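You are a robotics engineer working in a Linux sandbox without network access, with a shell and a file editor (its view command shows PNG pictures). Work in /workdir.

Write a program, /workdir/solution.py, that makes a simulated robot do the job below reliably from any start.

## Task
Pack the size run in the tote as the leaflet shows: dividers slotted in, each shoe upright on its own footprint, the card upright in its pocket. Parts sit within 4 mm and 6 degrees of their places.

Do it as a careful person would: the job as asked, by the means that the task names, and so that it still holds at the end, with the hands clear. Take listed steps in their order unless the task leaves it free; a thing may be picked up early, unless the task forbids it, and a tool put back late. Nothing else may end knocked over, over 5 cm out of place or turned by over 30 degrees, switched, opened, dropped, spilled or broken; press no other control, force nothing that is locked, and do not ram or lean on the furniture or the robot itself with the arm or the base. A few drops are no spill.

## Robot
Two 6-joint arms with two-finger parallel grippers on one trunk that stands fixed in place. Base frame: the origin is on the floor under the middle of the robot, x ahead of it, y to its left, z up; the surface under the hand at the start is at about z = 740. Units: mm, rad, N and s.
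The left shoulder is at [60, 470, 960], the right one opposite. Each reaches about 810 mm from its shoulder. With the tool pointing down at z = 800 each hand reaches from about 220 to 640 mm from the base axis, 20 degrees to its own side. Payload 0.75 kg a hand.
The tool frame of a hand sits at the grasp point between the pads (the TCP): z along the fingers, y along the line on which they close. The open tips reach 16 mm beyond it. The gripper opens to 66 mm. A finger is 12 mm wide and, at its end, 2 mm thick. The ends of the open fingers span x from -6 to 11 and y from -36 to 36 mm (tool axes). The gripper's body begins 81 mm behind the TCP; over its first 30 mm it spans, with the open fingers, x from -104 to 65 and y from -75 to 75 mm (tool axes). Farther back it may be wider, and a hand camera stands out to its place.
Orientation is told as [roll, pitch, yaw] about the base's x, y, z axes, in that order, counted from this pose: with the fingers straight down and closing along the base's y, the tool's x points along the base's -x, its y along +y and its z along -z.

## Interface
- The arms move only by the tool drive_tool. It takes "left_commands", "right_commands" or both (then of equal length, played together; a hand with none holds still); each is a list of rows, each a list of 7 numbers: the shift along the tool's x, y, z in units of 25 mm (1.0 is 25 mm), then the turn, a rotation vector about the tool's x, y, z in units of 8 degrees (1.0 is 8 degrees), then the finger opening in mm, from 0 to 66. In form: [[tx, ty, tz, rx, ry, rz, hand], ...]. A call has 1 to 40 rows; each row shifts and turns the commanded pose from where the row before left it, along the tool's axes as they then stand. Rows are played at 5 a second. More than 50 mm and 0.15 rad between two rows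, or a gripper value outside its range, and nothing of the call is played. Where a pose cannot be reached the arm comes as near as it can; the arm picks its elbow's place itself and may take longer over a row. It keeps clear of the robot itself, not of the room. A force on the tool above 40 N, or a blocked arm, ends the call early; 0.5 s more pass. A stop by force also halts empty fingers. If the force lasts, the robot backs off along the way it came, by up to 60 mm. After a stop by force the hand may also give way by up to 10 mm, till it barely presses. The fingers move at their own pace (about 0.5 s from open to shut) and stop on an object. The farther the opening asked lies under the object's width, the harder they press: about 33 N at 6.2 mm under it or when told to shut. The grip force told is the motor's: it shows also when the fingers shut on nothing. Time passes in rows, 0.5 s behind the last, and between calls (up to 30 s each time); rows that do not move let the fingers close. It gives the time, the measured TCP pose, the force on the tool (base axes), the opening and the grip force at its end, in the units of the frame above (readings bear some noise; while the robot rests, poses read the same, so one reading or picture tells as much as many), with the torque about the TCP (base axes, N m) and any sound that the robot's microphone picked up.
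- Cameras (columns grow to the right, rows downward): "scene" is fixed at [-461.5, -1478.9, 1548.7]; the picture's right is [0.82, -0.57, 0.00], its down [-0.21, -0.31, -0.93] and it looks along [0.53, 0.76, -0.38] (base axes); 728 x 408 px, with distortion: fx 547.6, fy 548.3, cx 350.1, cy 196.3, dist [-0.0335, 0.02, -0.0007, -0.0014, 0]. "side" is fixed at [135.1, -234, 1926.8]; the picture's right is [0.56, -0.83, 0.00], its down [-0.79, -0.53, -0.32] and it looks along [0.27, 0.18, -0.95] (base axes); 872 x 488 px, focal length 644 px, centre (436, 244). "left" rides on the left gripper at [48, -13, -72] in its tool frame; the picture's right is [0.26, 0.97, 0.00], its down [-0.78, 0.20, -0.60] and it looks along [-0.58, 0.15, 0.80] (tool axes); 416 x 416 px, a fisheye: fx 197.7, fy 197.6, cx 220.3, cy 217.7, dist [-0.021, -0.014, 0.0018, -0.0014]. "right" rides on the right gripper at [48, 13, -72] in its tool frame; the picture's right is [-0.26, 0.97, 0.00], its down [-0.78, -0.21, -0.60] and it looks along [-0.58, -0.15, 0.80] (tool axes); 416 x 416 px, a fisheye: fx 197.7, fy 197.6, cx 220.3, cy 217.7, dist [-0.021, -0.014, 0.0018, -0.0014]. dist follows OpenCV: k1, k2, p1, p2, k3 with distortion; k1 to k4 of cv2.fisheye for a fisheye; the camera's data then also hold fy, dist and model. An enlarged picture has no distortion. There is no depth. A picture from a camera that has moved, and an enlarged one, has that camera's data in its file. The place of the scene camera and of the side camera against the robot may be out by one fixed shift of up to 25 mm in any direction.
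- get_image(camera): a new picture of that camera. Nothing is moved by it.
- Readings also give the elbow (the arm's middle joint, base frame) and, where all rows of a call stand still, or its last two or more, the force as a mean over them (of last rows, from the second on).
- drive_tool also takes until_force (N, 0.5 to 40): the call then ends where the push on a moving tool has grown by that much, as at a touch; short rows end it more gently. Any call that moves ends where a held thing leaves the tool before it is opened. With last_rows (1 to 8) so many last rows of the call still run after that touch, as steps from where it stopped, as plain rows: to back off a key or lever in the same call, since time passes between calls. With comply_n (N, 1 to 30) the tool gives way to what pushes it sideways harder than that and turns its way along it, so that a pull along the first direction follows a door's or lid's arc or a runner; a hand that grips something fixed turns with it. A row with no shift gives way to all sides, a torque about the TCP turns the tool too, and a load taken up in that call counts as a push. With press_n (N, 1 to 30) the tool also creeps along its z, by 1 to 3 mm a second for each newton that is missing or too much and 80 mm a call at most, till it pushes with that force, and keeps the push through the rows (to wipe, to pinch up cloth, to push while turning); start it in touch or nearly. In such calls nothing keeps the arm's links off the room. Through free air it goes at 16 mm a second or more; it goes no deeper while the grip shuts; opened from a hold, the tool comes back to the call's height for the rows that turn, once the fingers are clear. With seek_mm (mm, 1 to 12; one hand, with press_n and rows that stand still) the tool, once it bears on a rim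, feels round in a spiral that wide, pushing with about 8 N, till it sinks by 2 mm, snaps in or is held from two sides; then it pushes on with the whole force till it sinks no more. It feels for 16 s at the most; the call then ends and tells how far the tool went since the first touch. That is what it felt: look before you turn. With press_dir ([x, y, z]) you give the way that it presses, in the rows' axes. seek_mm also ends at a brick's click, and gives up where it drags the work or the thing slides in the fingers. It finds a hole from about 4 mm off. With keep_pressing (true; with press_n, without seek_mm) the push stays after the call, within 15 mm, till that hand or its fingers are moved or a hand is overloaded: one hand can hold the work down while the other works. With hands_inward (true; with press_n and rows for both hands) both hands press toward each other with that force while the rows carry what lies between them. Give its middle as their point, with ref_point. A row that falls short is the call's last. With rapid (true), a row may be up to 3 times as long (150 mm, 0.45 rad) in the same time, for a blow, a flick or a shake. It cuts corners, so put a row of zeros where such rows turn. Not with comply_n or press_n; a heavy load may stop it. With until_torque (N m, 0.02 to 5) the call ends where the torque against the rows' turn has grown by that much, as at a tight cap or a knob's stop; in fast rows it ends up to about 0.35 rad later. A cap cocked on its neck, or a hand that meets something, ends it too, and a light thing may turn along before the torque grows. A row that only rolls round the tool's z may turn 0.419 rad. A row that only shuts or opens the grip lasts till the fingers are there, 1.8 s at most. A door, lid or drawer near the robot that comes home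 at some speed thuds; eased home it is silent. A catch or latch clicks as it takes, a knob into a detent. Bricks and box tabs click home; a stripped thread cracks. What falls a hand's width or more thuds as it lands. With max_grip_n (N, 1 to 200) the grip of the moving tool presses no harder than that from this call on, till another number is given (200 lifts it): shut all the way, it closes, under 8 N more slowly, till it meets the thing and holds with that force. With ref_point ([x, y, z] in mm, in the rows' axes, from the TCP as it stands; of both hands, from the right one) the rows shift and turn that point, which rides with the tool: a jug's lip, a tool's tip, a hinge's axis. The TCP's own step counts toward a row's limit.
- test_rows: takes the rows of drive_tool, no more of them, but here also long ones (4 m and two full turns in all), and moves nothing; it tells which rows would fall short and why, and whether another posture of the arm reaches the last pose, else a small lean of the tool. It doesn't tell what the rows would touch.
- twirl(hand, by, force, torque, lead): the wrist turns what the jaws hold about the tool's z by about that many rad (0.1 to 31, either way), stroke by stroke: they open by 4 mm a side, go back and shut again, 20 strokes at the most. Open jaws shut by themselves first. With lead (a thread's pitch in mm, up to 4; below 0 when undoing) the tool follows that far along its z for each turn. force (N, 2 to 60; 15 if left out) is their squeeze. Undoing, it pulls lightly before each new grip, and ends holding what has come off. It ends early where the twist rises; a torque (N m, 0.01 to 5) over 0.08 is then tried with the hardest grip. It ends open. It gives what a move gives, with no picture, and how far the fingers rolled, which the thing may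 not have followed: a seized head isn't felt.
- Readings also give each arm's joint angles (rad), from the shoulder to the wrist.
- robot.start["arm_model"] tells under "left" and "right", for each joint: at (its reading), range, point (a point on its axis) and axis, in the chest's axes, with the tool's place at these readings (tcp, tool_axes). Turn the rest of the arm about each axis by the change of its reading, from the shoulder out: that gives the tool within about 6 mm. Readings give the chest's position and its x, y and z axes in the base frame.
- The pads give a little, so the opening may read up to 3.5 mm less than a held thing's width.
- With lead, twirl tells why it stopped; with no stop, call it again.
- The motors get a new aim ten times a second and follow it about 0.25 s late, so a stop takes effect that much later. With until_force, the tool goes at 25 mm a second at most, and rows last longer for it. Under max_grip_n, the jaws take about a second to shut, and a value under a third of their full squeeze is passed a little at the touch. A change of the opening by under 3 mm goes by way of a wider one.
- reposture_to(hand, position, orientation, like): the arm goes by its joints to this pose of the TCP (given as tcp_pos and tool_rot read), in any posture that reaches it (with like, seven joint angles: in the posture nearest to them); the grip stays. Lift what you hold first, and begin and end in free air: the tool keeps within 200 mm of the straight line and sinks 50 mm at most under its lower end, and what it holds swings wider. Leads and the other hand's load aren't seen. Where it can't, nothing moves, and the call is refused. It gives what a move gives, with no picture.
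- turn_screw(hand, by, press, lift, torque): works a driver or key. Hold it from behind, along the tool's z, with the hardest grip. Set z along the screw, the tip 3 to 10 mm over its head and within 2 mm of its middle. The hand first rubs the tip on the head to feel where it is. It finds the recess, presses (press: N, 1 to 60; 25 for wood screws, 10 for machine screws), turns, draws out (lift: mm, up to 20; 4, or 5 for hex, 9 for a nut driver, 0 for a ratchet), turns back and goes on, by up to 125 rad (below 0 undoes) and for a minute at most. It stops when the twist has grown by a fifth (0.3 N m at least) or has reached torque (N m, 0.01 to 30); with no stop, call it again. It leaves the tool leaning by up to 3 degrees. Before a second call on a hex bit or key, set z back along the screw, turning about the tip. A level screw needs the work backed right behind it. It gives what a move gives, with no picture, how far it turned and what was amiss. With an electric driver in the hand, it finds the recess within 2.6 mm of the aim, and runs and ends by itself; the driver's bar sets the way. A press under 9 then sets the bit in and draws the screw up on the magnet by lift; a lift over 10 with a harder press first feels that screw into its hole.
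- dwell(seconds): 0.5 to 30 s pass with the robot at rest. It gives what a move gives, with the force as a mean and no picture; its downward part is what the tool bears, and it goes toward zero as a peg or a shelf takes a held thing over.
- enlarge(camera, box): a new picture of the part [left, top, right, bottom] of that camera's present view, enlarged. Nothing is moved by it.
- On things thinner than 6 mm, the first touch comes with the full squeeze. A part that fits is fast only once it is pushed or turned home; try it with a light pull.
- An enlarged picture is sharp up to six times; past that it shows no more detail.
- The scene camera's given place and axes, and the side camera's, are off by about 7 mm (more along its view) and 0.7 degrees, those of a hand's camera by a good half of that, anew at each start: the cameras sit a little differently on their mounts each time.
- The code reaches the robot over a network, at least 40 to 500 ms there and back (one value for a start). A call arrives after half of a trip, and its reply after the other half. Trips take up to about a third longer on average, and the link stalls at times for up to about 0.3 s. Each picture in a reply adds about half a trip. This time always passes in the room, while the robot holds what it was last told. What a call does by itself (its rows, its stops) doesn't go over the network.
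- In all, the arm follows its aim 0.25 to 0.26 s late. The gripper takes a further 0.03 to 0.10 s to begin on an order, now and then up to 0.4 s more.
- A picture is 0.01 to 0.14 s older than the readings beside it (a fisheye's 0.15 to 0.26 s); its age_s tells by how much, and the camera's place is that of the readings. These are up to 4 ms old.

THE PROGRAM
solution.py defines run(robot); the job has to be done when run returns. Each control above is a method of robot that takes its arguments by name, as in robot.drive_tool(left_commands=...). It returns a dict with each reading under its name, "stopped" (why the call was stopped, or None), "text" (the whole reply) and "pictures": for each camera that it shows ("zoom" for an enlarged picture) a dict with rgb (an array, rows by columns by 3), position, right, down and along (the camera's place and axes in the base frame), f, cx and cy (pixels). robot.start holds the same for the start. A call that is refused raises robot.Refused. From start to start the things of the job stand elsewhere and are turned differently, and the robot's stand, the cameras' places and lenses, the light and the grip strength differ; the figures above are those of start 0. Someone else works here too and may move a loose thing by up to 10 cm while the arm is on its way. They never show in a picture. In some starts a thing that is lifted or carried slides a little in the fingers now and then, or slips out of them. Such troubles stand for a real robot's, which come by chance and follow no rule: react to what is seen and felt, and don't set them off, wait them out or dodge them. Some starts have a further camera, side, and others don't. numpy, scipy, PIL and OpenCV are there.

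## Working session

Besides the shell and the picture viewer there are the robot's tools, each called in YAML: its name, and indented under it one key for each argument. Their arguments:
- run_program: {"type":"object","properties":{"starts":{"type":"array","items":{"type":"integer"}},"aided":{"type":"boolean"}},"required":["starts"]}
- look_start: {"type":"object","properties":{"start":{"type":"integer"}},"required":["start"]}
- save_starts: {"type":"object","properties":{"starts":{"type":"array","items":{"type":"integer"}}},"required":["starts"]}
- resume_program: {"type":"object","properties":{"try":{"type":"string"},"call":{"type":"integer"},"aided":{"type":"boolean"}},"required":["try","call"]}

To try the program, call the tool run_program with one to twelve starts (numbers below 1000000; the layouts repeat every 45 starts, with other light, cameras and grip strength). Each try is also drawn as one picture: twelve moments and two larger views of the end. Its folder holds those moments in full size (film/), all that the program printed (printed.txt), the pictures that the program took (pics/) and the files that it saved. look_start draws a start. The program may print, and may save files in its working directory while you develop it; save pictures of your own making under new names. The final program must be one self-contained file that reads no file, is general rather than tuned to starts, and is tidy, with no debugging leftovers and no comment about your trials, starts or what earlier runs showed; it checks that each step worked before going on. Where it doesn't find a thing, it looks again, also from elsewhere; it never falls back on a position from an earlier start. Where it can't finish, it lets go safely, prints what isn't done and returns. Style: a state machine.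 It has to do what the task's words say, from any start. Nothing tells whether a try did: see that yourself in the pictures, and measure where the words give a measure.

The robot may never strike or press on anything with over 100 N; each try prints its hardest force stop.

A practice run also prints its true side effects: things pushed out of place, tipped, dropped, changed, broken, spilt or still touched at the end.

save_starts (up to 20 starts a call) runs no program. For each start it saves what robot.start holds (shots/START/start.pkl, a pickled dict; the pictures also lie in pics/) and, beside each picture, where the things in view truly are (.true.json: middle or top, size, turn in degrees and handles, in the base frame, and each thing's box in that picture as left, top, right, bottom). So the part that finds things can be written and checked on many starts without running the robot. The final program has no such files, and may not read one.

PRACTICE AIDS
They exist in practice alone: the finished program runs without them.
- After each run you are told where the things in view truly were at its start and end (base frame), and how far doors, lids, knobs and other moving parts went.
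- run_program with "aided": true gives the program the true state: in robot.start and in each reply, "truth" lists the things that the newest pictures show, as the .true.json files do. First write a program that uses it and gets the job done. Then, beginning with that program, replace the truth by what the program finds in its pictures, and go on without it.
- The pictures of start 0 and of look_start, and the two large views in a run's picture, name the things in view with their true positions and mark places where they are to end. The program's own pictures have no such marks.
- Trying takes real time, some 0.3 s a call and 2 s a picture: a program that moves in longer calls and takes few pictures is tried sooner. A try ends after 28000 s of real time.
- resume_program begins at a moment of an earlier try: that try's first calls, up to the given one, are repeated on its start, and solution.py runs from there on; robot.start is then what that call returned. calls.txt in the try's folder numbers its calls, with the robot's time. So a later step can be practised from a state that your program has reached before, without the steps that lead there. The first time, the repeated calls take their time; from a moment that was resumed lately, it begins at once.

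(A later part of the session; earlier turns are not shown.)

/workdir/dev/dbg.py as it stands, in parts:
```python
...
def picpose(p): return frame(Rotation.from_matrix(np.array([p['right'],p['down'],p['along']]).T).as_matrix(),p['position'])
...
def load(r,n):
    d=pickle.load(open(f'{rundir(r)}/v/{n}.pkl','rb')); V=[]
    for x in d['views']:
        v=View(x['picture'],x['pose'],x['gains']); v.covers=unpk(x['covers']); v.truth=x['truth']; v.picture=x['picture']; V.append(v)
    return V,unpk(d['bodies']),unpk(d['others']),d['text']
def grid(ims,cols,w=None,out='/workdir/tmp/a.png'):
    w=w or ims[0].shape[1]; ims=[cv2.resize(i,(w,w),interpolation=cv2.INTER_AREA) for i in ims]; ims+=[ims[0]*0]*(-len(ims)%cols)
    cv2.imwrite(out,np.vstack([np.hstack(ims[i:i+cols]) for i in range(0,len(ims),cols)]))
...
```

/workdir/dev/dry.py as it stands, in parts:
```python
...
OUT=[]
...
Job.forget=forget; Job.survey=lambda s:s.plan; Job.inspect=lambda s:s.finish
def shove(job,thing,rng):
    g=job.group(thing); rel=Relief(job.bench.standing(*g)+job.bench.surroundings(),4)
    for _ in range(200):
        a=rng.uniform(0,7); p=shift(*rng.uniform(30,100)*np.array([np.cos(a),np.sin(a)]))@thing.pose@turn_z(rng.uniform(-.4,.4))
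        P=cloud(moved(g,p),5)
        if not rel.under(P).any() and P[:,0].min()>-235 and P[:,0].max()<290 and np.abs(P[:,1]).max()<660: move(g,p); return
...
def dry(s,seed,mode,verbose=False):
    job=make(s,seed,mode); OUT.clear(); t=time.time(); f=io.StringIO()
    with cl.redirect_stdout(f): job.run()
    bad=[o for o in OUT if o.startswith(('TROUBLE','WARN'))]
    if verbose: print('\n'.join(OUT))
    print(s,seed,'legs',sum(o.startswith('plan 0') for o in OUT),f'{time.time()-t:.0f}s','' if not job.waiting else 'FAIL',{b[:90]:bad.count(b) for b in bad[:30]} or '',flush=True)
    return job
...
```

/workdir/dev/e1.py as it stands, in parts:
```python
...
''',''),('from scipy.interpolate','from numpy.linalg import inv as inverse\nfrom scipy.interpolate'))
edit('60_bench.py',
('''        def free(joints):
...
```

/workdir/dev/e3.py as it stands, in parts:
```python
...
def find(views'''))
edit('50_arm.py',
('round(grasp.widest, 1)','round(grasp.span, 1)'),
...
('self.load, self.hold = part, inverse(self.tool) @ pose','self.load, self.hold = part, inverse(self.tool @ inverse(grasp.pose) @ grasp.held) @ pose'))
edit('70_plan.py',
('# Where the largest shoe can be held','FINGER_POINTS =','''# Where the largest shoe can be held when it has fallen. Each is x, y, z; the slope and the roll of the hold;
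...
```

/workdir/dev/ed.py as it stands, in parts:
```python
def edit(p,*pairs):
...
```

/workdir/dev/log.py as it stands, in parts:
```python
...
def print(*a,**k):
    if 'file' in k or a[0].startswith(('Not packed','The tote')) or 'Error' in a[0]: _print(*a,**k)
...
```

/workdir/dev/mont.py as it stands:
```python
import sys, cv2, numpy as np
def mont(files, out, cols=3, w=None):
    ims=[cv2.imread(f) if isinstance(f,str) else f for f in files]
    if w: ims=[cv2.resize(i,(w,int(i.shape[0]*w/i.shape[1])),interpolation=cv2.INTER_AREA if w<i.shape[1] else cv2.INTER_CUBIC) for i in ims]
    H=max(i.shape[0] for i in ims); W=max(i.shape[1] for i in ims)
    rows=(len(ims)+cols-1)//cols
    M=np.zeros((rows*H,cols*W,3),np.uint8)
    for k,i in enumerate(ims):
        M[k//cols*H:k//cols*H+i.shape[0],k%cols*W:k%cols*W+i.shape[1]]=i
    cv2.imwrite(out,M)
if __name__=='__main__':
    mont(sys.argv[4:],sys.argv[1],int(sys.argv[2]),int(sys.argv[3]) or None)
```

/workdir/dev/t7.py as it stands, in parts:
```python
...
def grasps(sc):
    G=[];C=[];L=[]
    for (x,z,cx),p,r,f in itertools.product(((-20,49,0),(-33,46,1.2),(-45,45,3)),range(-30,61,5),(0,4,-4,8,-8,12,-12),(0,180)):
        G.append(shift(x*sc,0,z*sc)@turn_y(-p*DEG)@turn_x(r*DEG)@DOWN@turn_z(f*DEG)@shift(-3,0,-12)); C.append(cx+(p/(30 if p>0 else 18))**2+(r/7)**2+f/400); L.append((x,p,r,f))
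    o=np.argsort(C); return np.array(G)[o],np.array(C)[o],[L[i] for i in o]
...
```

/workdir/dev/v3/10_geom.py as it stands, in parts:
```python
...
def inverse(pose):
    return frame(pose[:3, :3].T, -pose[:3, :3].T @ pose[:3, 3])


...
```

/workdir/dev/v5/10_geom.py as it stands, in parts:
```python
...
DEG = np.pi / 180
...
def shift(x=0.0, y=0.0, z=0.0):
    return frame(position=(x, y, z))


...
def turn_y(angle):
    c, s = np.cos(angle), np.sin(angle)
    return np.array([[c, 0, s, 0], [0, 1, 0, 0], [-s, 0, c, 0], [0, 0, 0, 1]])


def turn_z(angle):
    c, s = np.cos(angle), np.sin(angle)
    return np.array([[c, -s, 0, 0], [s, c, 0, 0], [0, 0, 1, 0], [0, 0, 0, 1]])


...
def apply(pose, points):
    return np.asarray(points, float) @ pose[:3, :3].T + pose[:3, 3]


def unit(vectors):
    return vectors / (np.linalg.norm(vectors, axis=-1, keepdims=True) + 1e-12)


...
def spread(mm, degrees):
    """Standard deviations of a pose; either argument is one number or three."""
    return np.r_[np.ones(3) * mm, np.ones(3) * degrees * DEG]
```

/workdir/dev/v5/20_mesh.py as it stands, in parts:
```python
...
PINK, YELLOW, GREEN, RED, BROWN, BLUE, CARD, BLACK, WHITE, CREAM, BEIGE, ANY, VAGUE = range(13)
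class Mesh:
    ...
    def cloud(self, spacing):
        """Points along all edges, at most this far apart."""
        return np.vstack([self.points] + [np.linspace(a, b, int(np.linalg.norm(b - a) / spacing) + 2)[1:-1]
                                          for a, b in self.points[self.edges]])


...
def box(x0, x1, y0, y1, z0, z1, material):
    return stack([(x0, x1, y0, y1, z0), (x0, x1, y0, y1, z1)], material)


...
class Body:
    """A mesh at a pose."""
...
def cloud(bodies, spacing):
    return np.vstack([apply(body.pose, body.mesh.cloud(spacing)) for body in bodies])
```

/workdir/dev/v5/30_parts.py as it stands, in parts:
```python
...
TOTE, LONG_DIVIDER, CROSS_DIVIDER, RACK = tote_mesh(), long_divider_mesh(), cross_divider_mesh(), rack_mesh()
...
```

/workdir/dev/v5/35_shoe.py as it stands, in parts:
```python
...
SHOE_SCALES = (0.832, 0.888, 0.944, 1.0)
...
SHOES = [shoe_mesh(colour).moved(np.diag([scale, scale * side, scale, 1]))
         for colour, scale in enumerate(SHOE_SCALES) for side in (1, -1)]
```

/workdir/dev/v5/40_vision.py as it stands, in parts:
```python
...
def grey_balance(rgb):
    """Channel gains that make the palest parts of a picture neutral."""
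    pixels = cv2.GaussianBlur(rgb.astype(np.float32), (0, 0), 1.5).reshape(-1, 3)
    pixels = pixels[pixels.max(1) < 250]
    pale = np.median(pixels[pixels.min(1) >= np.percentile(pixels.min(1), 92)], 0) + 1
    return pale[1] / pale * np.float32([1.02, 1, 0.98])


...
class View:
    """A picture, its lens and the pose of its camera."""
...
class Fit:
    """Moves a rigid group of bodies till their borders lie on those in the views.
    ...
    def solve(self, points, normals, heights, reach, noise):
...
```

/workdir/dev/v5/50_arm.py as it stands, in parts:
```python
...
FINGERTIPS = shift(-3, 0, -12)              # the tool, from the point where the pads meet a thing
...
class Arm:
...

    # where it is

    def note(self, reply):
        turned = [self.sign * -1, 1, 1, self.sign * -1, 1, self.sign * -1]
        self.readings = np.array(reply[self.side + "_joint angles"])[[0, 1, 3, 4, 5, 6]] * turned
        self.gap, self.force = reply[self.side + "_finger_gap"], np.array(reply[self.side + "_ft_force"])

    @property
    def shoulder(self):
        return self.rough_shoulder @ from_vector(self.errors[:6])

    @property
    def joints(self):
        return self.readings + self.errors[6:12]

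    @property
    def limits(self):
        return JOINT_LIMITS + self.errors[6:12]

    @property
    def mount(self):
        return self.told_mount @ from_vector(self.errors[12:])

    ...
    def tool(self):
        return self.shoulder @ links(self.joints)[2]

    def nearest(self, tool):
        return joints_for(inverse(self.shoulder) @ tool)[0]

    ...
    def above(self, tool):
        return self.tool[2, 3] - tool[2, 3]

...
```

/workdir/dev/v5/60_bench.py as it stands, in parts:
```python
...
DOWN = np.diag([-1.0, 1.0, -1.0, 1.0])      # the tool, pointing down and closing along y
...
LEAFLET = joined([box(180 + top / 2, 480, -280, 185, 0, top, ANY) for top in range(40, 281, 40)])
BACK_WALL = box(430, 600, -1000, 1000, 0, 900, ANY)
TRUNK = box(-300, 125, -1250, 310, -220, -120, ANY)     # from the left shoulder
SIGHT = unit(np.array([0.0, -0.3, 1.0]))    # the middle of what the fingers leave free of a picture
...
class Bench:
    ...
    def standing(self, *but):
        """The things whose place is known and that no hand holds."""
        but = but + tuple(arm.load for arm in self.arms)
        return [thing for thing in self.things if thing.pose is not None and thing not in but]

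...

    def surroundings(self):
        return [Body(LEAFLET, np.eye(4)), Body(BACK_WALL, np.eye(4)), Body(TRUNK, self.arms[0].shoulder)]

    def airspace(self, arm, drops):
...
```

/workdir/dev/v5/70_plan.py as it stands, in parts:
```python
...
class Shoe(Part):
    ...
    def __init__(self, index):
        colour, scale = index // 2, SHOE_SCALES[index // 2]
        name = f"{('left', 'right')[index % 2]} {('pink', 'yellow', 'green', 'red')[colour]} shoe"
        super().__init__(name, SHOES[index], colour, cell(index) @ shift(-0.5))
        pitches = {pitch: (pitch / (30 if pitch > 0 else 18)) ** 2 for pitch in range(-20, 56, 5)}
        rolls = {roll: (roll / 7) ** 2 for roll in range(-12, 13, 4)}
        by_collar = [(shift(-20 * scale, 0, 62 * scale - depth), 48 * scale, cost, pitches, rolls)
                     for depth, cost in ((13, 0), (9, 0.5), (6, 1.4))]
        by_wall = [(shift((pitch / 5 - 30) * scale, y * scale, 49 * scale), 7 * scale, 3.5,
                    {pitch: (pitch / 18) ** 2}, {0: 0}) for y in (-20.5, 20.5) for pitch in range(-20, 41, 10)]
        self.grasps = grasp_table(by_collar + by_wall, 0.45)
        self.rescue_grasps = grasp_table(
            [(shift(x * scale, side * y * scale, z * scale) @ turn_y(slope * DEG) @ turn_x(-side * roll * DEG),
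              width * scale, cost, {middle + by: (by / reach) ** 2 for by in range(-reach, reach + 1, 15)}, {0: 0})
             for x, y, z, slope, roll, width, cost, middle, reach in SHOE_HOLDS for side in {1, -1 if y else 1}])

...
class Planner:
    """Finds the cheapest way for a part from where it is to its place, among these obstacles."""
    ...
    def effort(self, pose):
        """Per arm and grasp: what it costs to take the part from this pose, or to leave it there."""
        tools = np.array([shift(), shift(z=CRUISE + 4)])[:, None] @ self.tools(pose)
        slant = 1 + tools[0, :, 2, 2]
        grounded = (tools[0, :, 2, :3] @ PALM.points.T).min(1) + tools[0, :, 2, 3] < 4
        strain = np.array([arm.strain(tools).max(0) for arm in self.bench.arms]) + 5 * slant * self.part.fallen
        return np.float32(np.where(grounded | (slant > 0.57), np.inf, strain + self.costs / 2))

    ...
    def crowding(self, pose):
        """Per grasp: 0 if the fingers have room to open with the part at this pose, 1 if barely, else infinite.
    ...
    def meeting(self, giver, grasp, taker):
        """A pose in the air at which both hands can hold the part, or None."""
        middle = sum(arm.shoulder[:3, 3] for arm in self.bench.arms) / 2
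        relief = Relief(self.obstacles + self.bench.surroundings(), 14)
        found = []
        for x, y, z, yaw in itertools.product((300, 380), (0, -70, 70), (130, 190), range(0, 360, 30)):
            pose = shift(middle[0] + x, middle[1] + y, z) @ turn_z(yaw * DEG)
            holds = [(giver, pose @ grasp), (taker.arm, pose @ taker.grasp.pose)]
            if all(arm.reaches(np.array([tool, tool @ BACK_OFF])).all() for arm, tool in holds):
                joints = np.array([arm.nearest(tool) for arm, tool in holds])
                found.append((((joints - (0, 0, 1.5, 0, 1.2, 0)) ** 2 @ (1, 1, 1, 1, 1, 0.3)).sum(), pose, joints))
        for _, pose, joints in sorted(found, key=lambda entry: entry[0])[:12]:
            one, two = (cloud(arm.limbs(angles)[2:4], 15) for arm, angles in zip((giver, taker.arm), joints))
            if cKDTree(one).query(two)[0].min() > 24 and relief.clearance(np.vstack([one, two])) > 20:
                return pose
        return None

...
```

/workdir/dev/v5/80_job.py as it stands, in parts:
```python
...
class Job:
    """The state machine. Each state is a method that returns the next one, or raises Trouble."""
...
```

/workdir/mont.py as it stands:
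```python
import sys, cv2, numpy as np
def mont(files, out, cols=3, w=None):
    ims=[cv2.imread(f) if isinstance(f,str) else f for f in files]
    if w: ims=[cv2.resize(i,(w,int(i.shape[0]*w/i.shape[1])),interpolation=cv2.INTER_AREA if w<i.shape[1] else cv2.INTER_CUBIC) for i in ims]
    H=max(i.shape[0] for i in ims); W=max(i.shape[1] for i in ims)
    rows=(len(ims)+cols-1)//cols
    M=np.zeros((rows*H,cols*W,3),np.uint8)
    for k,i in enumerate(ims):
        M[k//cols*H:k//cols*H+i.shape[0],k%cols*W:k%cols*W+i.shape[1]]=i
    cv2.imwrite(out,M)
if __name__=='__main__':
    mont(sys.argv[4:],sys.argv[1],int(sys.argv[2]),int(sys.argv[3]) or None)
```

```bash
cd /workdir/dev; export OMP_NUM_THREADS=1 OPENBLAS_NUM_THREADS=1; python3 - <<'E' &
from dry import *
job=dry(34,1,'b'); b=job.bench; P=Planner(b,job.card,b.standing(job.card)); arm=b.arms[0]; print(arm.errors[6:12]/DEG)
for name,pose in [('take',job.card.pose)]+[('goal',g) for g,_ in P.goals]:
    e,c=P.effort(pose),P.crowding(pose)
    print(name,(e<np.inf).sum(1),(c<np.inf).sum(),((e+c)<np.inf).sum(1))
    for i in np.flatnonzero((e[0]<np.inf)|(c<np.inf)): 
        g=P.grasps[i].pose@inverse(FINGERTIPS)
        if abs(g[0,3])<1 and abs(g[0,2])<.4: print('   ',g[0,3].round(),round(np.arctan2(g[0,2],-g[2,2])/DEG),int(g[1,1]<0),e[:,i],c[i],arm.nearest(pose@P.grasps[i].pose))
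E
timeout 550 python3 dry.py b 0 6 $(seq 0 43) | grep -v 's  $' | cut -c1-200; wait
```

```text
34 1 legs 4 3s FAIL {'TROUBLE there is no way to move the card': 12}
[-0.11 -0.03 -0.07 -5.64  0.19 -1.45]
take [125   0] 58 [58  0]
    0.0 -20 0 [1.38  inf] inf [-1.09  0.19  2.37  0.33  0.87  0.55]
    0.0 -20 1 [1.38  inf] inf [-1.07  0.18  2.38  0.34  0.86 -2.58]
    0.0 -10 0 [1.28  inf] inf [-0.99  0.1   2.45  0.22  0.72  0.73]
    0.0 -10 1 [1.28  inf] 12.053212768474566 [-0.97  0.09  2.46  0.22  0.71 -2.4 ]
    0.0 0 0 [1.25  inf] 10.368159444708574 [-0.87  0.04  2.52  0.01  0.59  1.01]
    0.0 0 1 [1.25  inf] 6.578685760498047 [-0.84  0.03  2.53  0.01  0.58 -2.11]
    0.0 10 0 [1.28  inf] 4.855184288876345 [-0.72  0.    2.58 -0.32  0.51  1.44]
    0.0 10 1 [1.28  inf] 5.567141817310755 [-0.7   0.    2.59 -0.32  0.51 -1.67]
    0.0 20 0 [1.38  inf] 3.8525094047988944 [-0.56  0.01  2.63 -0.71  0.52  1.95]
    0.0 20 1 [1.38  inf] 3.0 [-0.54  0.02  2.63 -0.71  0.52 -1.16]
goal [102  73] 0 [0 0]
    0.0 -20 0 [1.38 1.38] inf [-1.31  0.75  1.24  0.11  1.49  0.27]
    0.0 -20 1 [1.38 1.38] inf [-1.3   0.73  1.27  0.11  1.48 -2.87]
    0.0 -10 0 [1.28 1.28] inf [-1.29  0.63  1.44  0.06  1.25  0.3 ]
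    0.0 -10 1 [1.28 1.28] inf [-1.28  0.61  1.47  0.06  1.24 -2.84]
    0.0 0 0 [1.25 1.4 ] inf [-1.26  0.52  1.62  0.    1.01  0.34]
    0.0 0 1 [1.25 1.53] inf [-1.26  0.5   1.65  0.    1.   -2.79]
    0.0 10 0 [1.28  inf] inf [-1.23  0.43  1.78 -0.09  0.77  0.43]
    0.0 10 1 [1.28  inf] inf [-1.23  0.42  1.81 -0.09  0.76 -2.7 ]
    0.0 20 0 [1.38  inf] inf [-1.2   0.37  1.94 -0.26  0.54  0.62]
    0.0 20 1 [1.38  inf] inf [-1.19  0.36  1.96 -0.27  0.52 -2.51]
goal [102  73] 0 [0 0]
    0.0 -20 0 [1.38  inf] inf [-1.19  0.36  1.96 -0.27  0.52 -2.51]
    0.0 -20 1 [1.38  inf] inf [-1.2   0.37  1.94 -0.26  0.54  0.62]
    0.0 -10 0 [1.28  inf] inf [-1.23  0.42  1.81 -0.09  0.76 -2.7 ]
    0.0 -10 1 [1.28  inf] inf [-1.23  0.43  1.78 -0.09  0.77  0.43]
    0.0 0 0 [1.25 1.53] inf [-1.26  0.5   1.65  0.    1.   -2.79]
    0.0 0 1 [1.25 1.4 ] inf [-1.26  0.52  1.62  0.    1.01  0.34]
    0.0 10 0 [1.28 1.28] inf [-1.28  0.61  1.47  0.06  1.24 -2.84]
    0.0 10 1 [1.28 1.28] inf [-1.29  0.63  1.44  0.06  1.25  0.3 ]
    0.0 20 0 [1.38 1.38] inf [-1.3   0.73  1.27  0.11  1.48 -2.87]
    0.0 20 1 [1.38 1.38] inf [-1.31  0.75  1.24  0.11  1.49  0.27]
1 0 legs 8 8s  {'TROUBLE the left hand meets something on its way down': 18}
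1 3 legs 7 9s  {'TROUBLE the left hand meets something on its way down': 12}
1 5 legs 6 2s  {'TROUBLE the left hand meets something on its way down': 6}
7 2 legs 7 10s FAIL {'TROUBLE the left hand meets something on its way down': 20}
10 0 legs 6 9s  {'TROUBLE the right hand meets something on its way down': 6}
10 1 legs 6 8s  {'TROUBLE the right hand meets something on its way down': 6}
10 2 legs 6 10s  {'TROUBLE the right hand meets something on its way down': 6}
10 3 legs 6 8s  {'TROUBLE the right hand meets something on its way down': 6}
10 4 legs 6 9s  {'TROUBLE the right hand meets something on its way down': 6}
10 5 legs 6 12s  {'TROUBLE the right hand meets something on its way down': 6}
11 0 legs 8 10s FAIL {'TROUBLE the left hand meets something on its way down': 26}
11 1 legs 8 8s FAIL {'TROUBLE the left hand meets something on its way down': 26}
11 2 legs 8 8s FAIL {'TROUBLE the left hand meets something on its way down': 26}
11 3 legs 9 8s  {'TROUBLE the left hand meets something on its way down': 24}
11 4 legs 9 9s FAIL {'TROUBLE the left hand meets something on its way down': 32}
11 5 legs 7 5s  {'TROUBLE the left hand meets something on its way down': 12}
12 0 legs 6 5s  {'TROUBLE the left hand meets something on its way down': 6}
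12 1 legs 6 5s  {'TROUBLE the left hand meets something on its way down': 6}
12 3 legs 6 5s  {'TROUBLE the left hand meets something on its way down': 6}
12 4 legs 6 5s  {'TROUBLE the left hand meets something on its way down': 6}
12 5 legs 6 5s  {'TROUBLE the left hand meets something on its way down': 6}
14 0 legs 6 10s  {'TROUBLE the left hand meets something on its way down': 6}
14 1 legs 6 9s  {'TROUBLE the left hand meets something on its way down': 6}
14 2 legs 6 9s  {'TROUBLE the left hand meets something on its way down': 6}
14 4 legs 6 10s  {'TROUBLE the left hand meets something on its way down': 6}
14 5 legs 6 10s  {'TROUBLE the left hand meets something on its way down': 6}
15 1 legs 7 8s FAIL {'TROUBLE the left hand meets something on its way down': 20}
```

```bash
cd /workdir/dev; python3 - <<'E'
from dbg import *
st=pickle.load(open('/workdir/shots/41/start.pkl','rb')); ims=[]
for cam in ('side','scene'):
    p=st['pictures'][cam]; im=cv2.resize((255*(p['rgb'][...,::-1]/255)**.55).astype(np.uint8),None,fx=1.5,fy=1.5,interpolation=cv2.INTER_CUBIC); M=inverse(picpose(p))
    def px(q):
        q=apply(M,q); return tuple(int(v) for v in (q[:2]/q[2]*p['f']+(p['cx'],p['cy']))*1.5)
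    for x,z,c in ((185,840,(0,0,255)),(185,740,(0,255,0))):
        for y in range(-700,701,25): cv2.circle(im,px((x,y,z)),1,c,-1)
    ims.append(cv2.copyMakeBorder(im,0,0,0,1308-im.shape[1],0))
cv2.imwrite('/workdir/tmp/a.png',np.vstack(ims))
E
```

```text
(no output)
```

View /workdir/tmp/a.png

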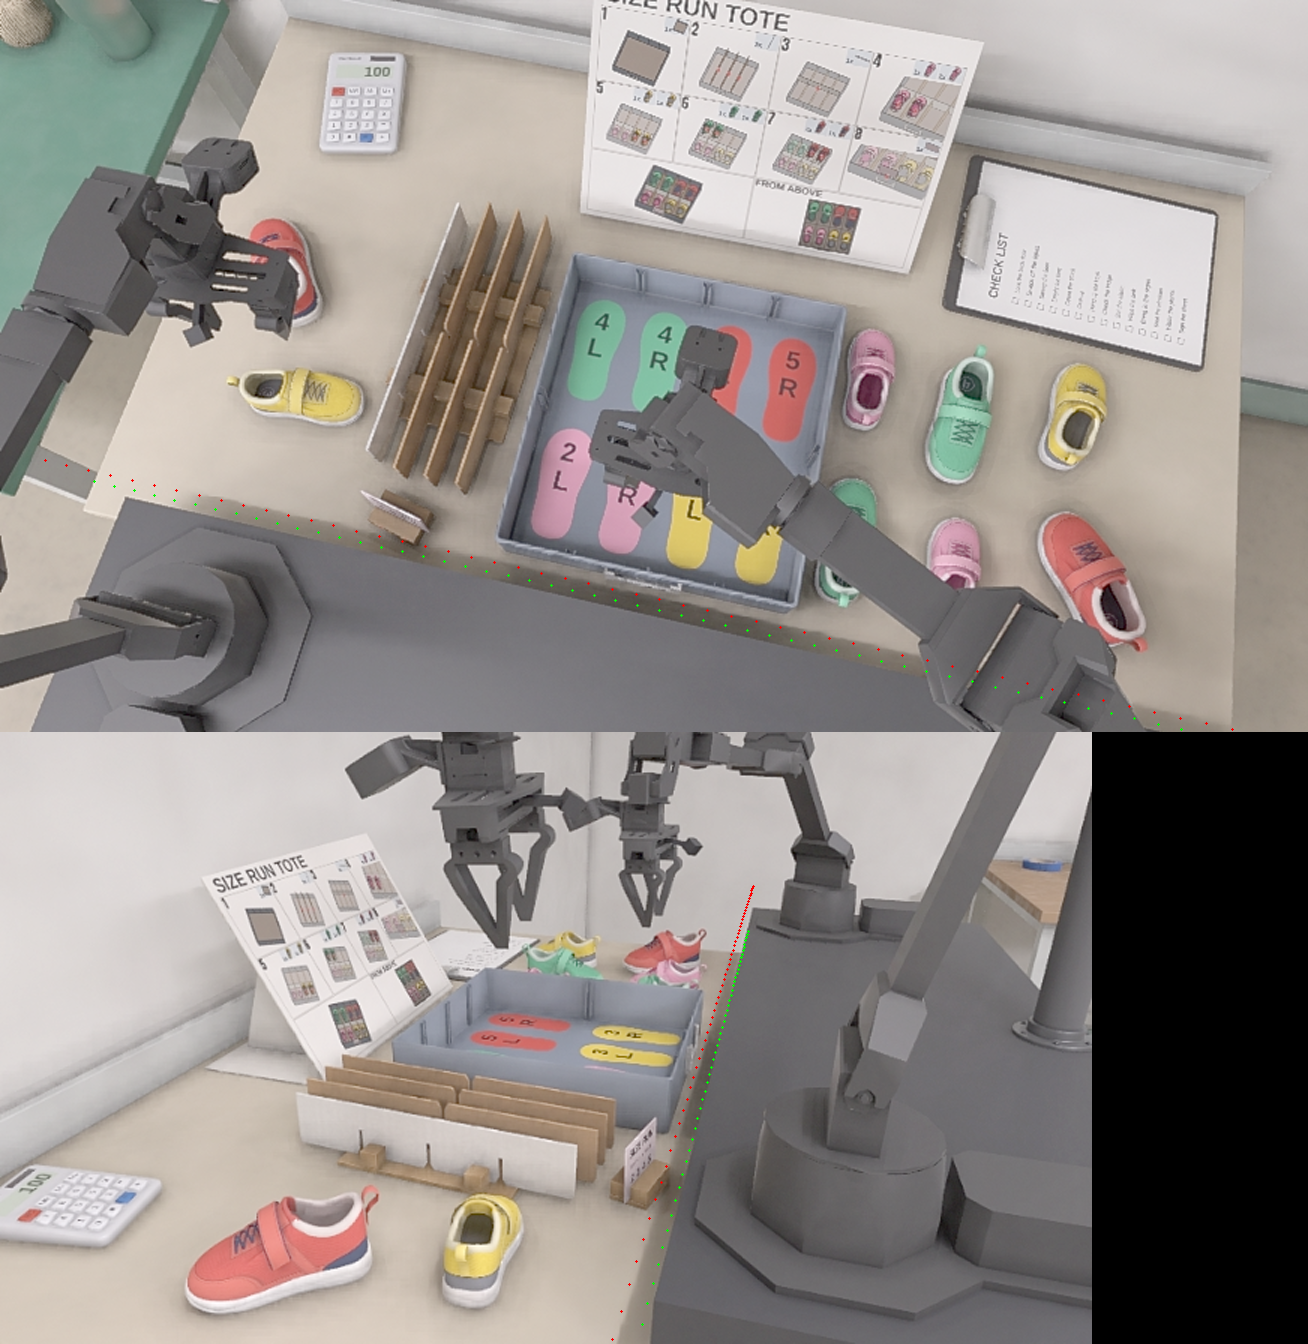

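```bash
cd /workdir/dev; python3 - <<'E'
from dbg import *
st=pickle.load(open('/workdir/shots/41/start.pkl','rb')); R=[]
for cam,uv in (('side',((126,497),(499,542))),('scene',((653,1321-732),(680,1067-732)))):
    p=st['pictures'][cam]; v=View(p,picpose(p),grey_balance(p['rgb'])); T=Body(TOTE,shift(394.5,50,740))
    f=Fit([v],[T],[],spread(20,1),(14,9,5,3,2),v.pose); print(f.quality,f.vector/spread(1,1)); P=inverse(f.motion)@v.pose
    R.append([(P[:3,3],P[:3,:3]@unit(np.r_[(np.array(q)/1.5-(p['cx'],p['cy']))/p['f'],1])) for q in uv]); print(p.get('dist'))
for k in (0,1):
    A=sum(np.eye(3)-np.outer(r[k][1],r[k][1]) for r in R); b=sum((np.eye(3)-np.outer(r[k][1],r[k][1]))@r[k][0] for r in R); print(np.linalg.solve(A,b))
E
grep -n "calls\|^[0-9]" /dev/null; tail -3 ../runs/034_start42/calls.txt | cut -c1-200; ls ../runs/034_start42/pics | tail -5; ls ../runs/034_start42/pics | wc -l
```

```text
0.7563587684069611 [ 4.11  9.85 -4.02  0.1  -0.25 -0.04]
None
0.6209386281588448 [  57.74 -127.47   21.56   -6.49   -2.34    2.03]
[-0.03  0.02 -0.   -0.    0.  ]
[184.88 644.15 761.5 ]
[220.48 211.87 791.4 ]
1266 1743.0 s drive_tool
1267 1744.4 s drive_tool
1268 1746.8 s drive_tool
979_zoom.png
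990_left.json
990_left.png
991_zoom.json
991_zoom.png
510
```

```bash
cd /workdir/dev; python3 - <<'E'
from dbg import *
st=pickle.load(open('/workdir/shots/41/start.pkl','rb')); R=[]
for cam,uv in (('side',((126,497),(499,542),(920,674))),('scene',((653,1321-732),(680,1067-732)))):
    p=st['pictures'][cam]; v=View(p,picpose(p),grey_balance(p['rgb'])); T=Body(TOTE,shift(394.5,50,740))
    f=Fit([v],[T],[],spread(8,.3),(14,9,5,3,2) if cam=='side' else (9,5,3),v.pose); print(f.quality,f.vector/spread(1,1)); P=inverse(f.motion)@v.pose if cam=='side' else v.pose
    R.append([(P[:3,3],P[:3,:3]@unit(np.r_[(np.array(q)/1.5-(p['cx'],p['cy']))/p['f'],1])) for q in uv]); print(P[:3,3])
for k in (0,1):
    A=sum(np.eye(3)-np.outer(r[k][1],r[k][1]) for r in R); b=sum((np.eye(3)-np.outer(r[k][1],r[k][1]))@r[k][0] for r in R); print(np.linalg.solve(A,b))
for k in (0,2):
  for z in (760,790,820,840):
    o,d=R[0][k]; print(k,o+d*(z-o[2])/d[2])
E
cd ../runs/034_start41/pics; ls *.png | tail -70 | tr '\n' ' '
```

```text
0.7536813922356091 [ 1.28  6.27 -3.91 -0.07 -0.11 -0.07]
[  71.88    7.3  1887.74]
0.8004866180048662 [ 6.88 -1.49  2.81 -0.62 -0.15 -0.06]
[ 119.8 1004.9 1187.4]
[171.96 608.92 823.79]
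[212.4  206.34 818.36]
0 [183.48 645.43 760.  ]
0 [180.51 628.45 790.  ]
0 [177.54 611.48 820.  ]
0 [175.56 600.16 840.  ]
2 [ 186.46 -261.54  760.  ]
2 [ 183.41 -254.39  790.  ]
2 [ 180.37 -247.24  820.  ]
2 [ 178.33 -242.47  840.  ]
565_zoom.png 574_right.png 575_zoom.png 587_right.png 588_zoom.png 593_left.png 596_left.png 626_left.png 629_left.png 632_left.png 646_left.png 647_zoom.png 657_left.png 658_zoom.png 667_left.png 668_zoom.png 672_right.png 675_right.png 691_right.png 692_zoom.png 702_right.png 703_zoom.png 713_right.png 714_zoom.png 718_left.png 722_left.png 736_left.png 737_zoom.png 747_left.png 748_zoom.png 764_left.png 765_zoom.png 769_right.png 772_right.png 785_right.png 786_zoom.png 797_right.png 798_zoom.png 809_right.png 810_zoom.png 814_left.png 817_left.png 833_left.png 834_zoom.png 845_left.png 846_zoom.png 855_left.png 856_zoom.png 860_right.png 863_right.png 876_right.png 877_zoom.png 888_right.png 889_zoom.png 905_right.png 906_zoom.png 910_left.png 913_left.png 928_left.png 931_left.png 934_left.png 937_left.png 953_left.png 956_left.png 959_left.png 962_left.png 976_left.png 977_right.png 993_left.png 997_right.png 
```

```bash
cd /workdir/runs/034_start42/pics; ls *.png | sort -n | tail -75 | tr '\n' ' '; cd /workdir/dev; python3 - <<'E'
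from dbg import *
fs=sorted(glob.glob('/workdir/runs/034_start42/pics/*zoom.png'),key=lambda f:int(os.path.basename(f).split('_')[0]))[-24:]
ims=[]
for f in fs:
    im=cv2.resize(cv2.imread(f),(400,400),interpolation=cv2.INTER_AREA); im=(255*(im/255)**.7).astype(np.uint8); cv2.putText(im,os.path.basename(f)[:-9],(5,30),0,1,(0,255,255),2); ims.append(im)
grid(ims,6,260)
E
```

```text
958_left.png 961_left.png 978_left.png 979_zoom.png 990_left.png 991_zoom.png 1001_left.png 1002_zoom.png 1006_right.png 1009_right.png 1023_right.png 1024_zoom.png 1034_right.png 1035_zoom.png 1048_right.png 1049_zoom.png 1053_right.png 1056_right.png 1070_right.png 1071_zoom.png 1082_right.png 1083_zoom.png 1095_right.png 1096_zoom.png 1100_left.png 1103_left.png 1115_left.png 1116_zoom.png 1120_left.png 1121_zoom.png 1133_left.png 1134_zoom.png 1137_left.png 1138_zoom.png 1143_left.png 1144_zoom.png 1152_left.png 1153_zoom.png 1157_left.png 1158_zoom.png 1169_left.png 1170_zoom.png 1174_left.png 1175_zoom.png 1181_left.png 1182_zoom.png 1191_left.png 1192_zoom.png 1197_left.png 1198_zoom.png 1217_left.png 1218_zoom.png 1227_left.png 1228_zoom.png 1238_left.png 1239_zoom.png 1252_left.png 1257_left.png 1260_left.png 1275_left.png 1276_zoom.png 1280_left.png 1281_zoom.png 1297_left.png 1298_zoom.png 1299_left.png 1300_zoom.png 1305_left.png 1306_zoom.png 1312_left.png 1313_zoom.png 1318_left.png 1321_left.png 1325_right.png 1328_right.png 
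```

View /workdir/tmp/a.png

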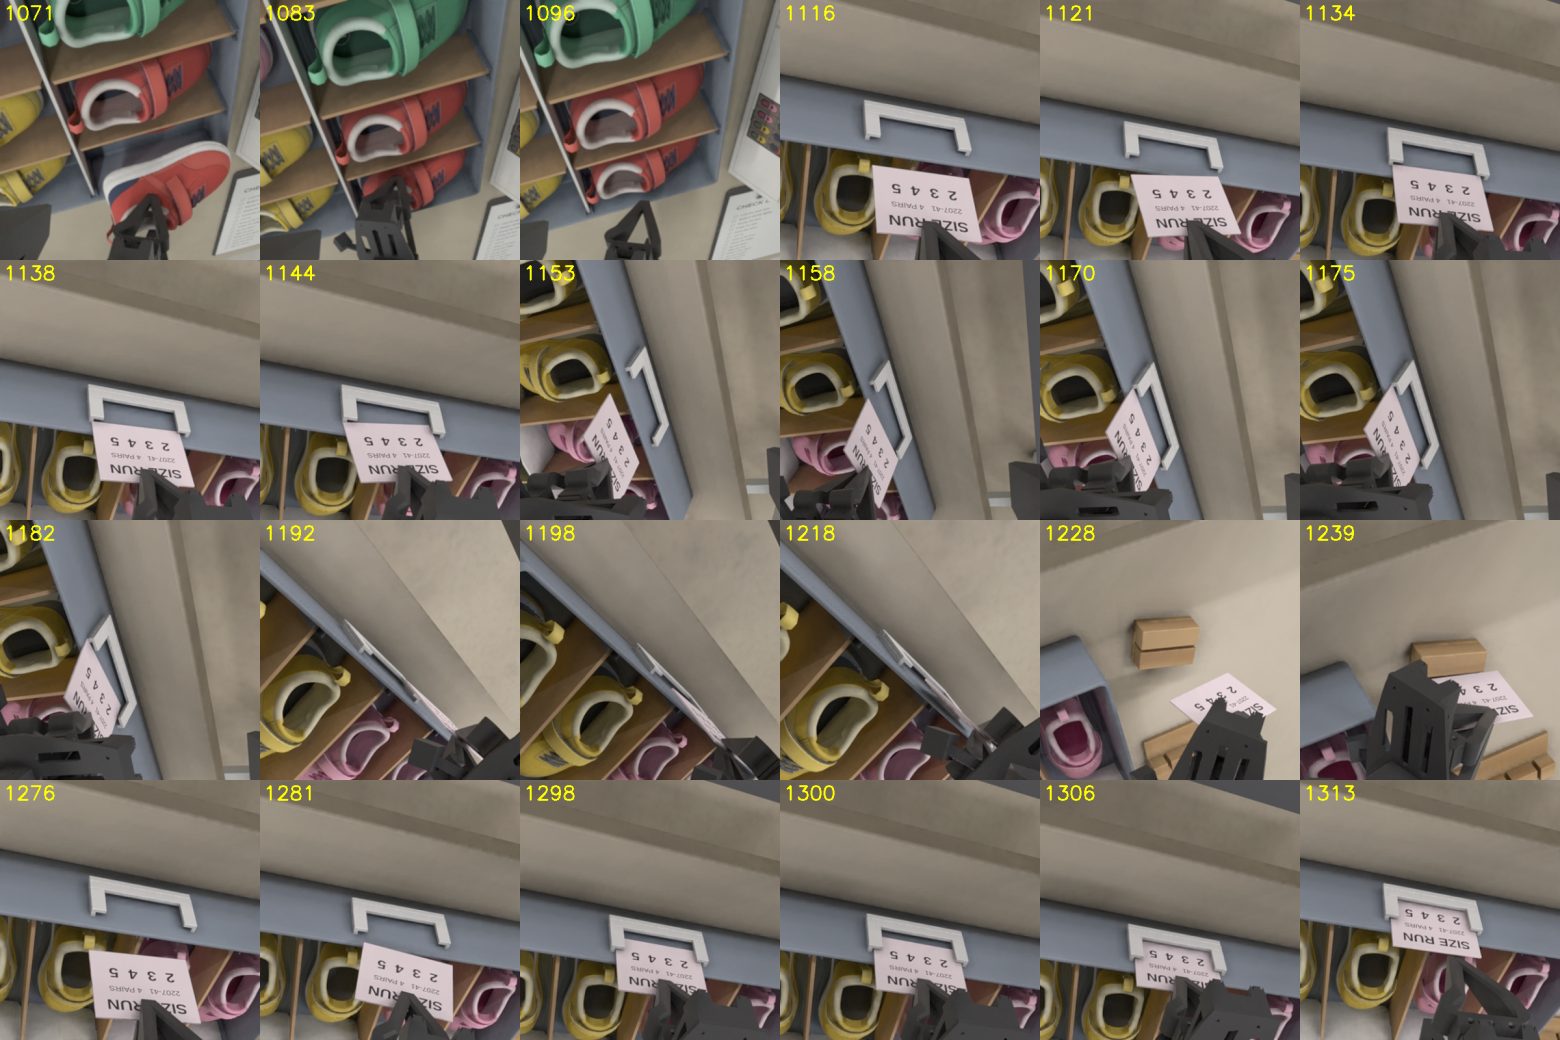

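```bash
cd /workdir/dev; python3 - <<'E'
from dbg import *
ims=[]
for r,n in [(42,1121),(42,1134),(42,1138),(42,1170),(42,1175),(42,1298)]:
    im=cv2.imread(f'/workdir/runs/034_start{r}/pics/{n}_zoom.png'); h=im.shape[0]; im=im[int(.33*h):int(.93*h),int(.2*h):int(.8*h)]
    im=cv2.resize(im,(520,520),interpolation=cv2.INTER_CUBIC); im=(255*(im/255)**.7).astype(np.uint8); cv2.putText(im,str(n),(5,30),0,1,(0,255,255),2); ims.append(im)
grid(ims,3)
E
cd ..; grep -h -A42 "== insert card" runs/033_start52/log.txt | grep -v "anchor\|tote" | cut -c1-190
```

```text
1003 1422s == insert card 
1007 1426s   load card 0.74 105 [-0.53  1.42 -0.87 -1.11  0.12 -1.04] est [-176.     2.6  120.2] -90.8 1.3 true [-175.5   -2.   121. ] 90.0 1 [v139]
1009 1432s     lower 0 stray 0.6 lag -1.3 [ 2.5 -2.9  2.3] 0.6 
1012 1434s   load card 0.77 114 [ 0.71 -0.54 -0.65  0.71  0.26  0.33] est [-183.     0.8  110.6] -89.4 9.4 true [-181.5   -3.   110. ] 91.0 10 [v140]
1013 1440s     lower 5 stray 1.1 lag 0.5 [-2.6  3.1  1.9] 0.6 
1014 1440s     lower 0 stray 1.4 lag 0.5 [ 1.5 -2.8  2.3] 0.6 
1015 1441s     settle 1.9 0.2 [-6.  14.  -1.5] 
1016 1442s     settle 1.2 -0.3 [-7.6 14.8 -0.7] 
1017 1443s     settle 0.7 0.1 [-6.9 14.3 -0.8] 
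1018 1444s     lower 4 stray 1.9 lag -0.4 [ 1.2 -2.5  2.4] 0.6 
1019 1445s     lower 0 stray 0.7 lag -0.3 [ 0.4 -2.7  3. ] 0.6 
1021 1447s   level [  5.4 -10.7  -2.2] est [-178.     0.1   85.2] -90.2 1.5 true [-176.5   -3.    86. ] 90.0 2 
1022 1448s     settle 1.9 11.2 [  6.1 -12.3  -0.5] 
1023 1448s     lower 6 stray 1.6 lag 2.5 [  5.3 -12.4  -1.6] 0.6 
1024 1449s     lower 4 stray 0.2 lag -1.7 [-2.   2.5  1.3] 0.6 
1025 1450s     lower 0 stray 0.5 lag -0.5 [-0.9  0.1  1.5] 0.6 
1028 1451s   load card 0.83 90 [-0.23 -0.61  0.18 -0.32  0.6  -0.14] est [-178.8    3.2   74.6] -90.3 1.8 true [-176.5    0.    74. ] 90.0 2 [v141]
1030 1451s   load card 0.86 92 [ 0.07 -0.25 -0.93  0.07 -0.01  0.03] est [-179.1    3.2   73.7] -90.2 1.8 true [-176.5    0.    74. ] 90.0 2 [v142]
1031 1462s     settle 1.5 13.5 [  5.5 -11.7  -3. ] 
1032 1462s     lower 7 stray 0.7 lag 1.8 [-0.1 -1.3  2. ] 0.7 
1033 1463s     lower 4 stray 1.3 lag -0.9 [-0.4  0.   3.2] 0.7 
1034 1464s     lower 0 stray 0.4 lag -0.3 [ 0.8 -1.8  1.6] 0.6 
1037 1466s   load card 0.78 59 [ 0.34  1.5   0.74  0.12 -0.45 -0.12] est [-177.5    1.9   62.5] -90.1 0.6 true [-176.5   -1.    62. ] 90.0 1 [v143]
1037 1466s == release card 
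1041 1475s == check card 
```

View /workdir/tmp/a.png

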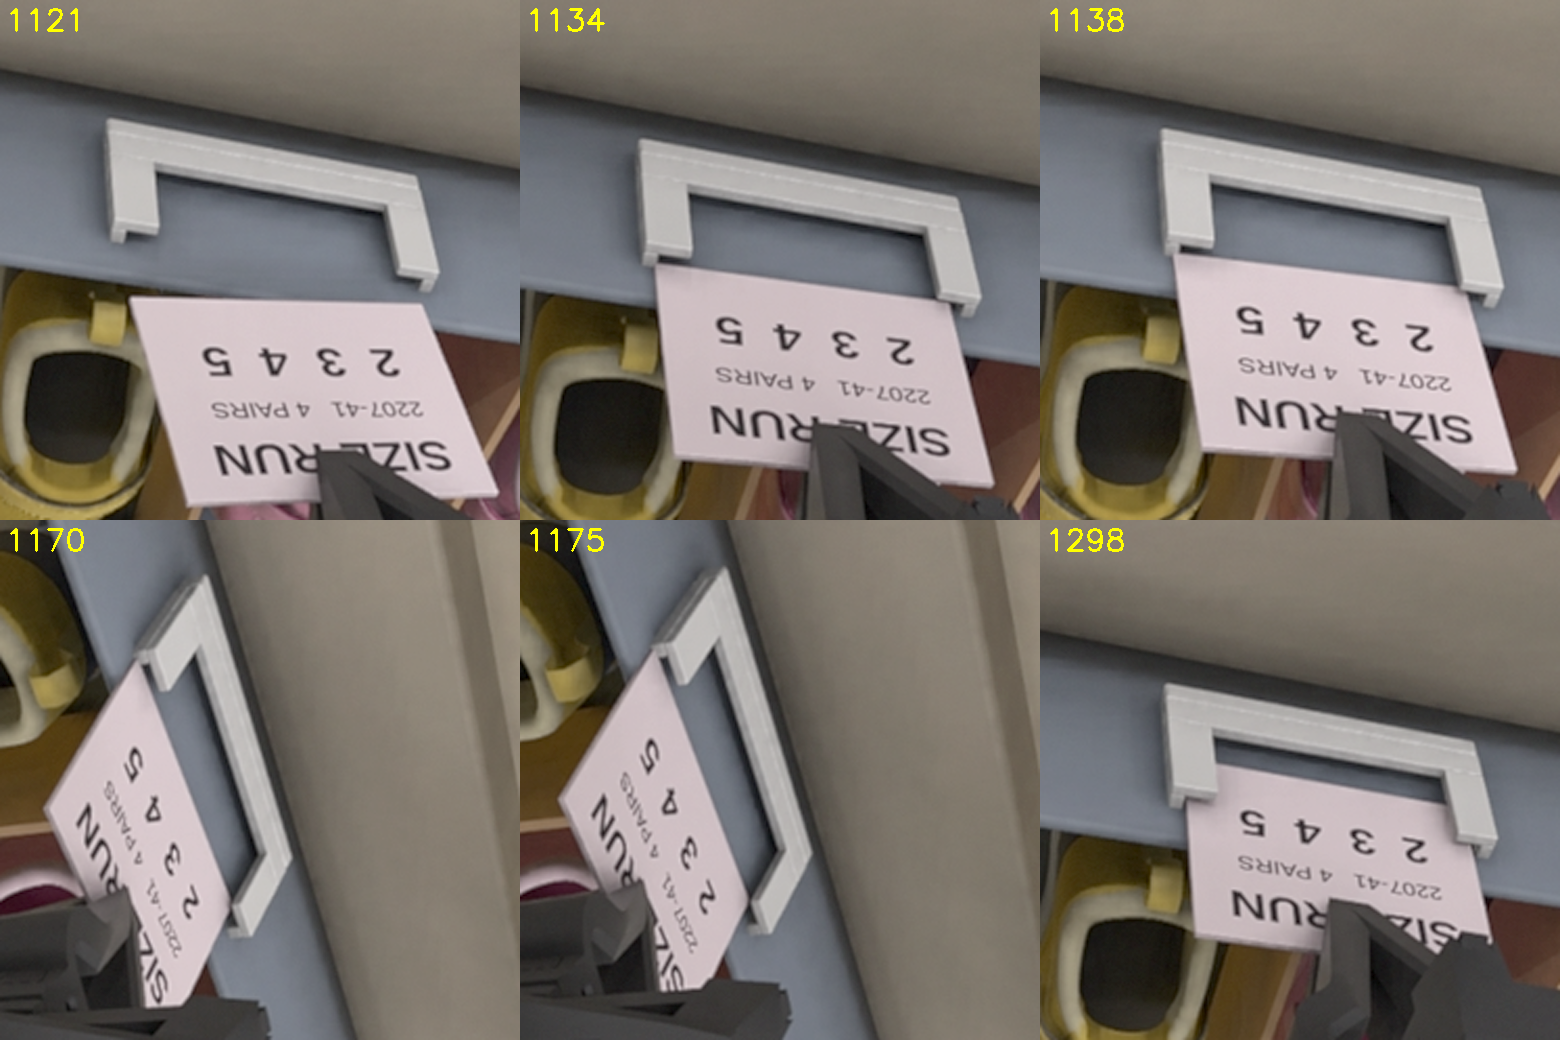

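```bash
cd /workdir/dev; cat ed.py; python3 - <<'E'
from ed import edit
edit('60_bench.py',
('TRUNK = box(-300, 125, -1250, 310, -220, -120, ANY)     # from the left shoulder','TRUNK = box(-300, 119, -630, 630, -220, -132, ANY)      # from the chest'),
('''    def surroundings(self):
        return [Body(LEAFLET, np.eye(4)), Body(BACK_WALL, np.eye(4)), Body(TRUNK, self.arms[0].shoulder)]
''','''    @property
    def chest(self):
        left, right = (arm.shoulder[:3, 3] for arm in self.arms)
        return shift(*(left + right) / 2) @ turn_z(np.arctan2(right[0] - left[0], left[1] - right[1]))

    def surroundings(self):
        return [Body(LEAFLET, np.eye(4)), Body(BACK_WALL, np.eye(4)), Body(TRUNK, self.chest)]
'''))
edit('70_plan.py',
("middle = sum(arm.shoulder[:3, 3] for arm in self.bench.arms) / 2","middle = self.bench.chest[:3, 3]"))
edit('50_arm.py',
("return self.tool[2, 3] - tool[2, 3]","return (apply(self.tool, self.foot) - apply(tool, self.foot))[:, 2].mean()"))
E
python3 - <<'E'
from dbg import *
# which part of the shoe does a closing finger meet first?
for idx in (0,6):
  sc=SHOE_SCALES[idx//2]; C=SHOES[idx].cloud(1.5)
  for pitch in (0,-10,-20,-25,-30,-35,-40,-45):
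    out=[]
    for x0 in (-20,-24,-28,-32):
      for depth in (13,9):
        pose=shift(x0*sc,0,62*sc-depth)@turn_y(-pitch*DEG)@DOWN@FINGERTIPS
        x,y,z=apply(inverse(pose),C).T
        Z=[-76,-56,-46,-32,16]; k=(z<16)&(x>np.interp(z,Z,[-20,-25,-26,-20.7,-2]))&(x<np.interp(z,Z,[20,27,28,18.5,8.5]))
        w=2*(np.abs(y)-np.interp(z,Z,[7.5,7.2,6.2,4.7,0]))[k]; out.append(f'{w.max()-48*sc:5.1f}')
    print(idx,pitch,*out)
E
```

```text
def edit(p,*pairs):
    p='/workdir/dev/src/'+p; s=open(p).read()
    for pr in pairs:
        if len(pr)==3:
            assert s.count(pr[0])==1,(p,pr[0],s.count(pr[0]))
            i=s.index(pr[0]); j=s.index(pr[1],i+1) if pr[1] else len(s); s=s[:i]+pr[2]+s[j:]
        else:
            assert s.count(pr[0])==1,(p,pr[0],s.count(pr[0])); s=s.replace(*pr)
    open(p,'w').write(s)
0 0   1.4   0.4   1.3   0.8   1.3   1.0   1.3   1.2
0 -10   1.2   0.7   1.3   0.6   1.3   1.0   1.2   1.1
0 -20   1.0   1.2   1.1   0.7   1.4   0.9   1.1   1.1
0 -25   1.9   1.1   1.0   0.8   1.4   0.9   1.1   1.1
0 -30   3.2   1.1   1.4   0.4   1.3   0.9   1.1   1.1
0 -35   5.9   1.0   2.6   0.7   1.2   1.0   1.1   1.1
0 -40   7.1   3.4   5.3   0.6   2.0   0.7   1.1   1.1
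0 -45   7.2   4.7   6.5   2.8   4.6   0.9   2.7   1.2
6 0   1.3   0.4   0.6   0.6   1.3   0.9   1.4   0.9
6 -10   1.6   0.4   0.8   0.7   1.4   0.6   1.5   0.9
6 -20   1.4   0.3   0.7   0.5   1.4   0.6   1.5   0.8
6 -25   1.3   0.3   0.7   0.5   1.1   0.6   1.5   1.1
6 -30   1.2   0.4   1.0   0.6   1.1   0.6   1.6   1.0
6 -35   3.0   0.3   0.9   0.6   1.2   0.6   1.6   1.0
6 -40   4.5   0.6   2.2   0.3   1.2   0.6   1.3   0.9
6 -45   7.3   3.4   4.8   0.4   1.7   0.6   1.6   0.8
```

```bash
cd /workdir/dev; python3 - <<'E'
from ed import edit
edit('70_plan.py',
('''        pitches = {pitch: (pitch / (30 if pitch > 0 else 18)) ** 2 for pitch in range(-20, 56, 5)}
''',''),
('''        by_collar = [(shift(-20 * scale, 0, 62 * scale - depth), 48 * scale, cost, pitches, rolls)
                     for depth, cost in ((13, 0), (9, 0.5), (6, 1.4))]
''','''        by_collar = [(shift(min(-20, 0.4 * pitch - 12) * scale, 0, 62 * scale - depth), 48 * scale, cost,
                      {pitch: (pitch / (30 if pitch > 0 else 18)) ** 2}, rolls)
                     for depth, cost in ((13, 0), (9, 0.5), (6, 1.4)) for pitch in range(-40, 56, 5)]
'''))
E
cat >> dry.py <<'E'
E
python3 - <<'E'
s=open('/workdir/dev/dry.py').read()
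s=s.replace("def shove(","""_rec=Job.recover
def recover(s): return s.finish if 'no way to move' in OUT[-1] else _rec(s)
Job.recover=recover
def shove(""")
open('/workdir/dev/dry.py','w').write(s)
E
export OMP_NUM_THREADS=1 OPENBLAS_NUM_THREADS=1; (python3 dry.py b 0 3 $(seq 0 43) > /tmp/b.txt; python3 dry.py d 0 2 $(seq 0 17) > /tmp/d1.txt) & python3 dry.py d 0 2 $(seq 43 -1 18) > /tmp/d2.txt; wait; cat /tmp/b.txt /tmp/d1.txt /tmp/d2.txt | grep -v 's  $' | cut -c1-250
```

```text
Still running in the background as job /tmp/bash_jobs.1000/2f74dee6b138 (pid 13264).
```

```bash
wc -l /tmp/b.txt /tmp/d1.txt /tmp/d2.txt; cat /tmp/b.txt /tmp/d1.txt /tmp/d2.txt | grep -v 's  $' | cut -c1-250; cat /tmp/d1.txt /tmp/d2.txt | awk '{printf "%s:%s/%s ", $1,$4,$5}'
```

```text
 132 /tmp/b.txt
  11 /tmp/d1.txt
  15 /tmp/d2.txt
 158 total
40 1 legs 24 115s FAIL 
37 1 legs 24 114s FAIL 
0:16/72s 0:15/62s 1:16/67s 1:12/48s 2:11/37s 2:12/40s 3:15/80s 3:15/78s 4:14/42s 4:14/44s 5:14/63s 43:13/38s 43:13/38s 42:18/67s 42:16/56s 41:12/47s 41:13/77s 40:18/155s 40:24/115s 39:12/36s 39:14/50s 38:16/91s 38:16/85s 37:18/161s 37:24/114s 36:14/52s 
```

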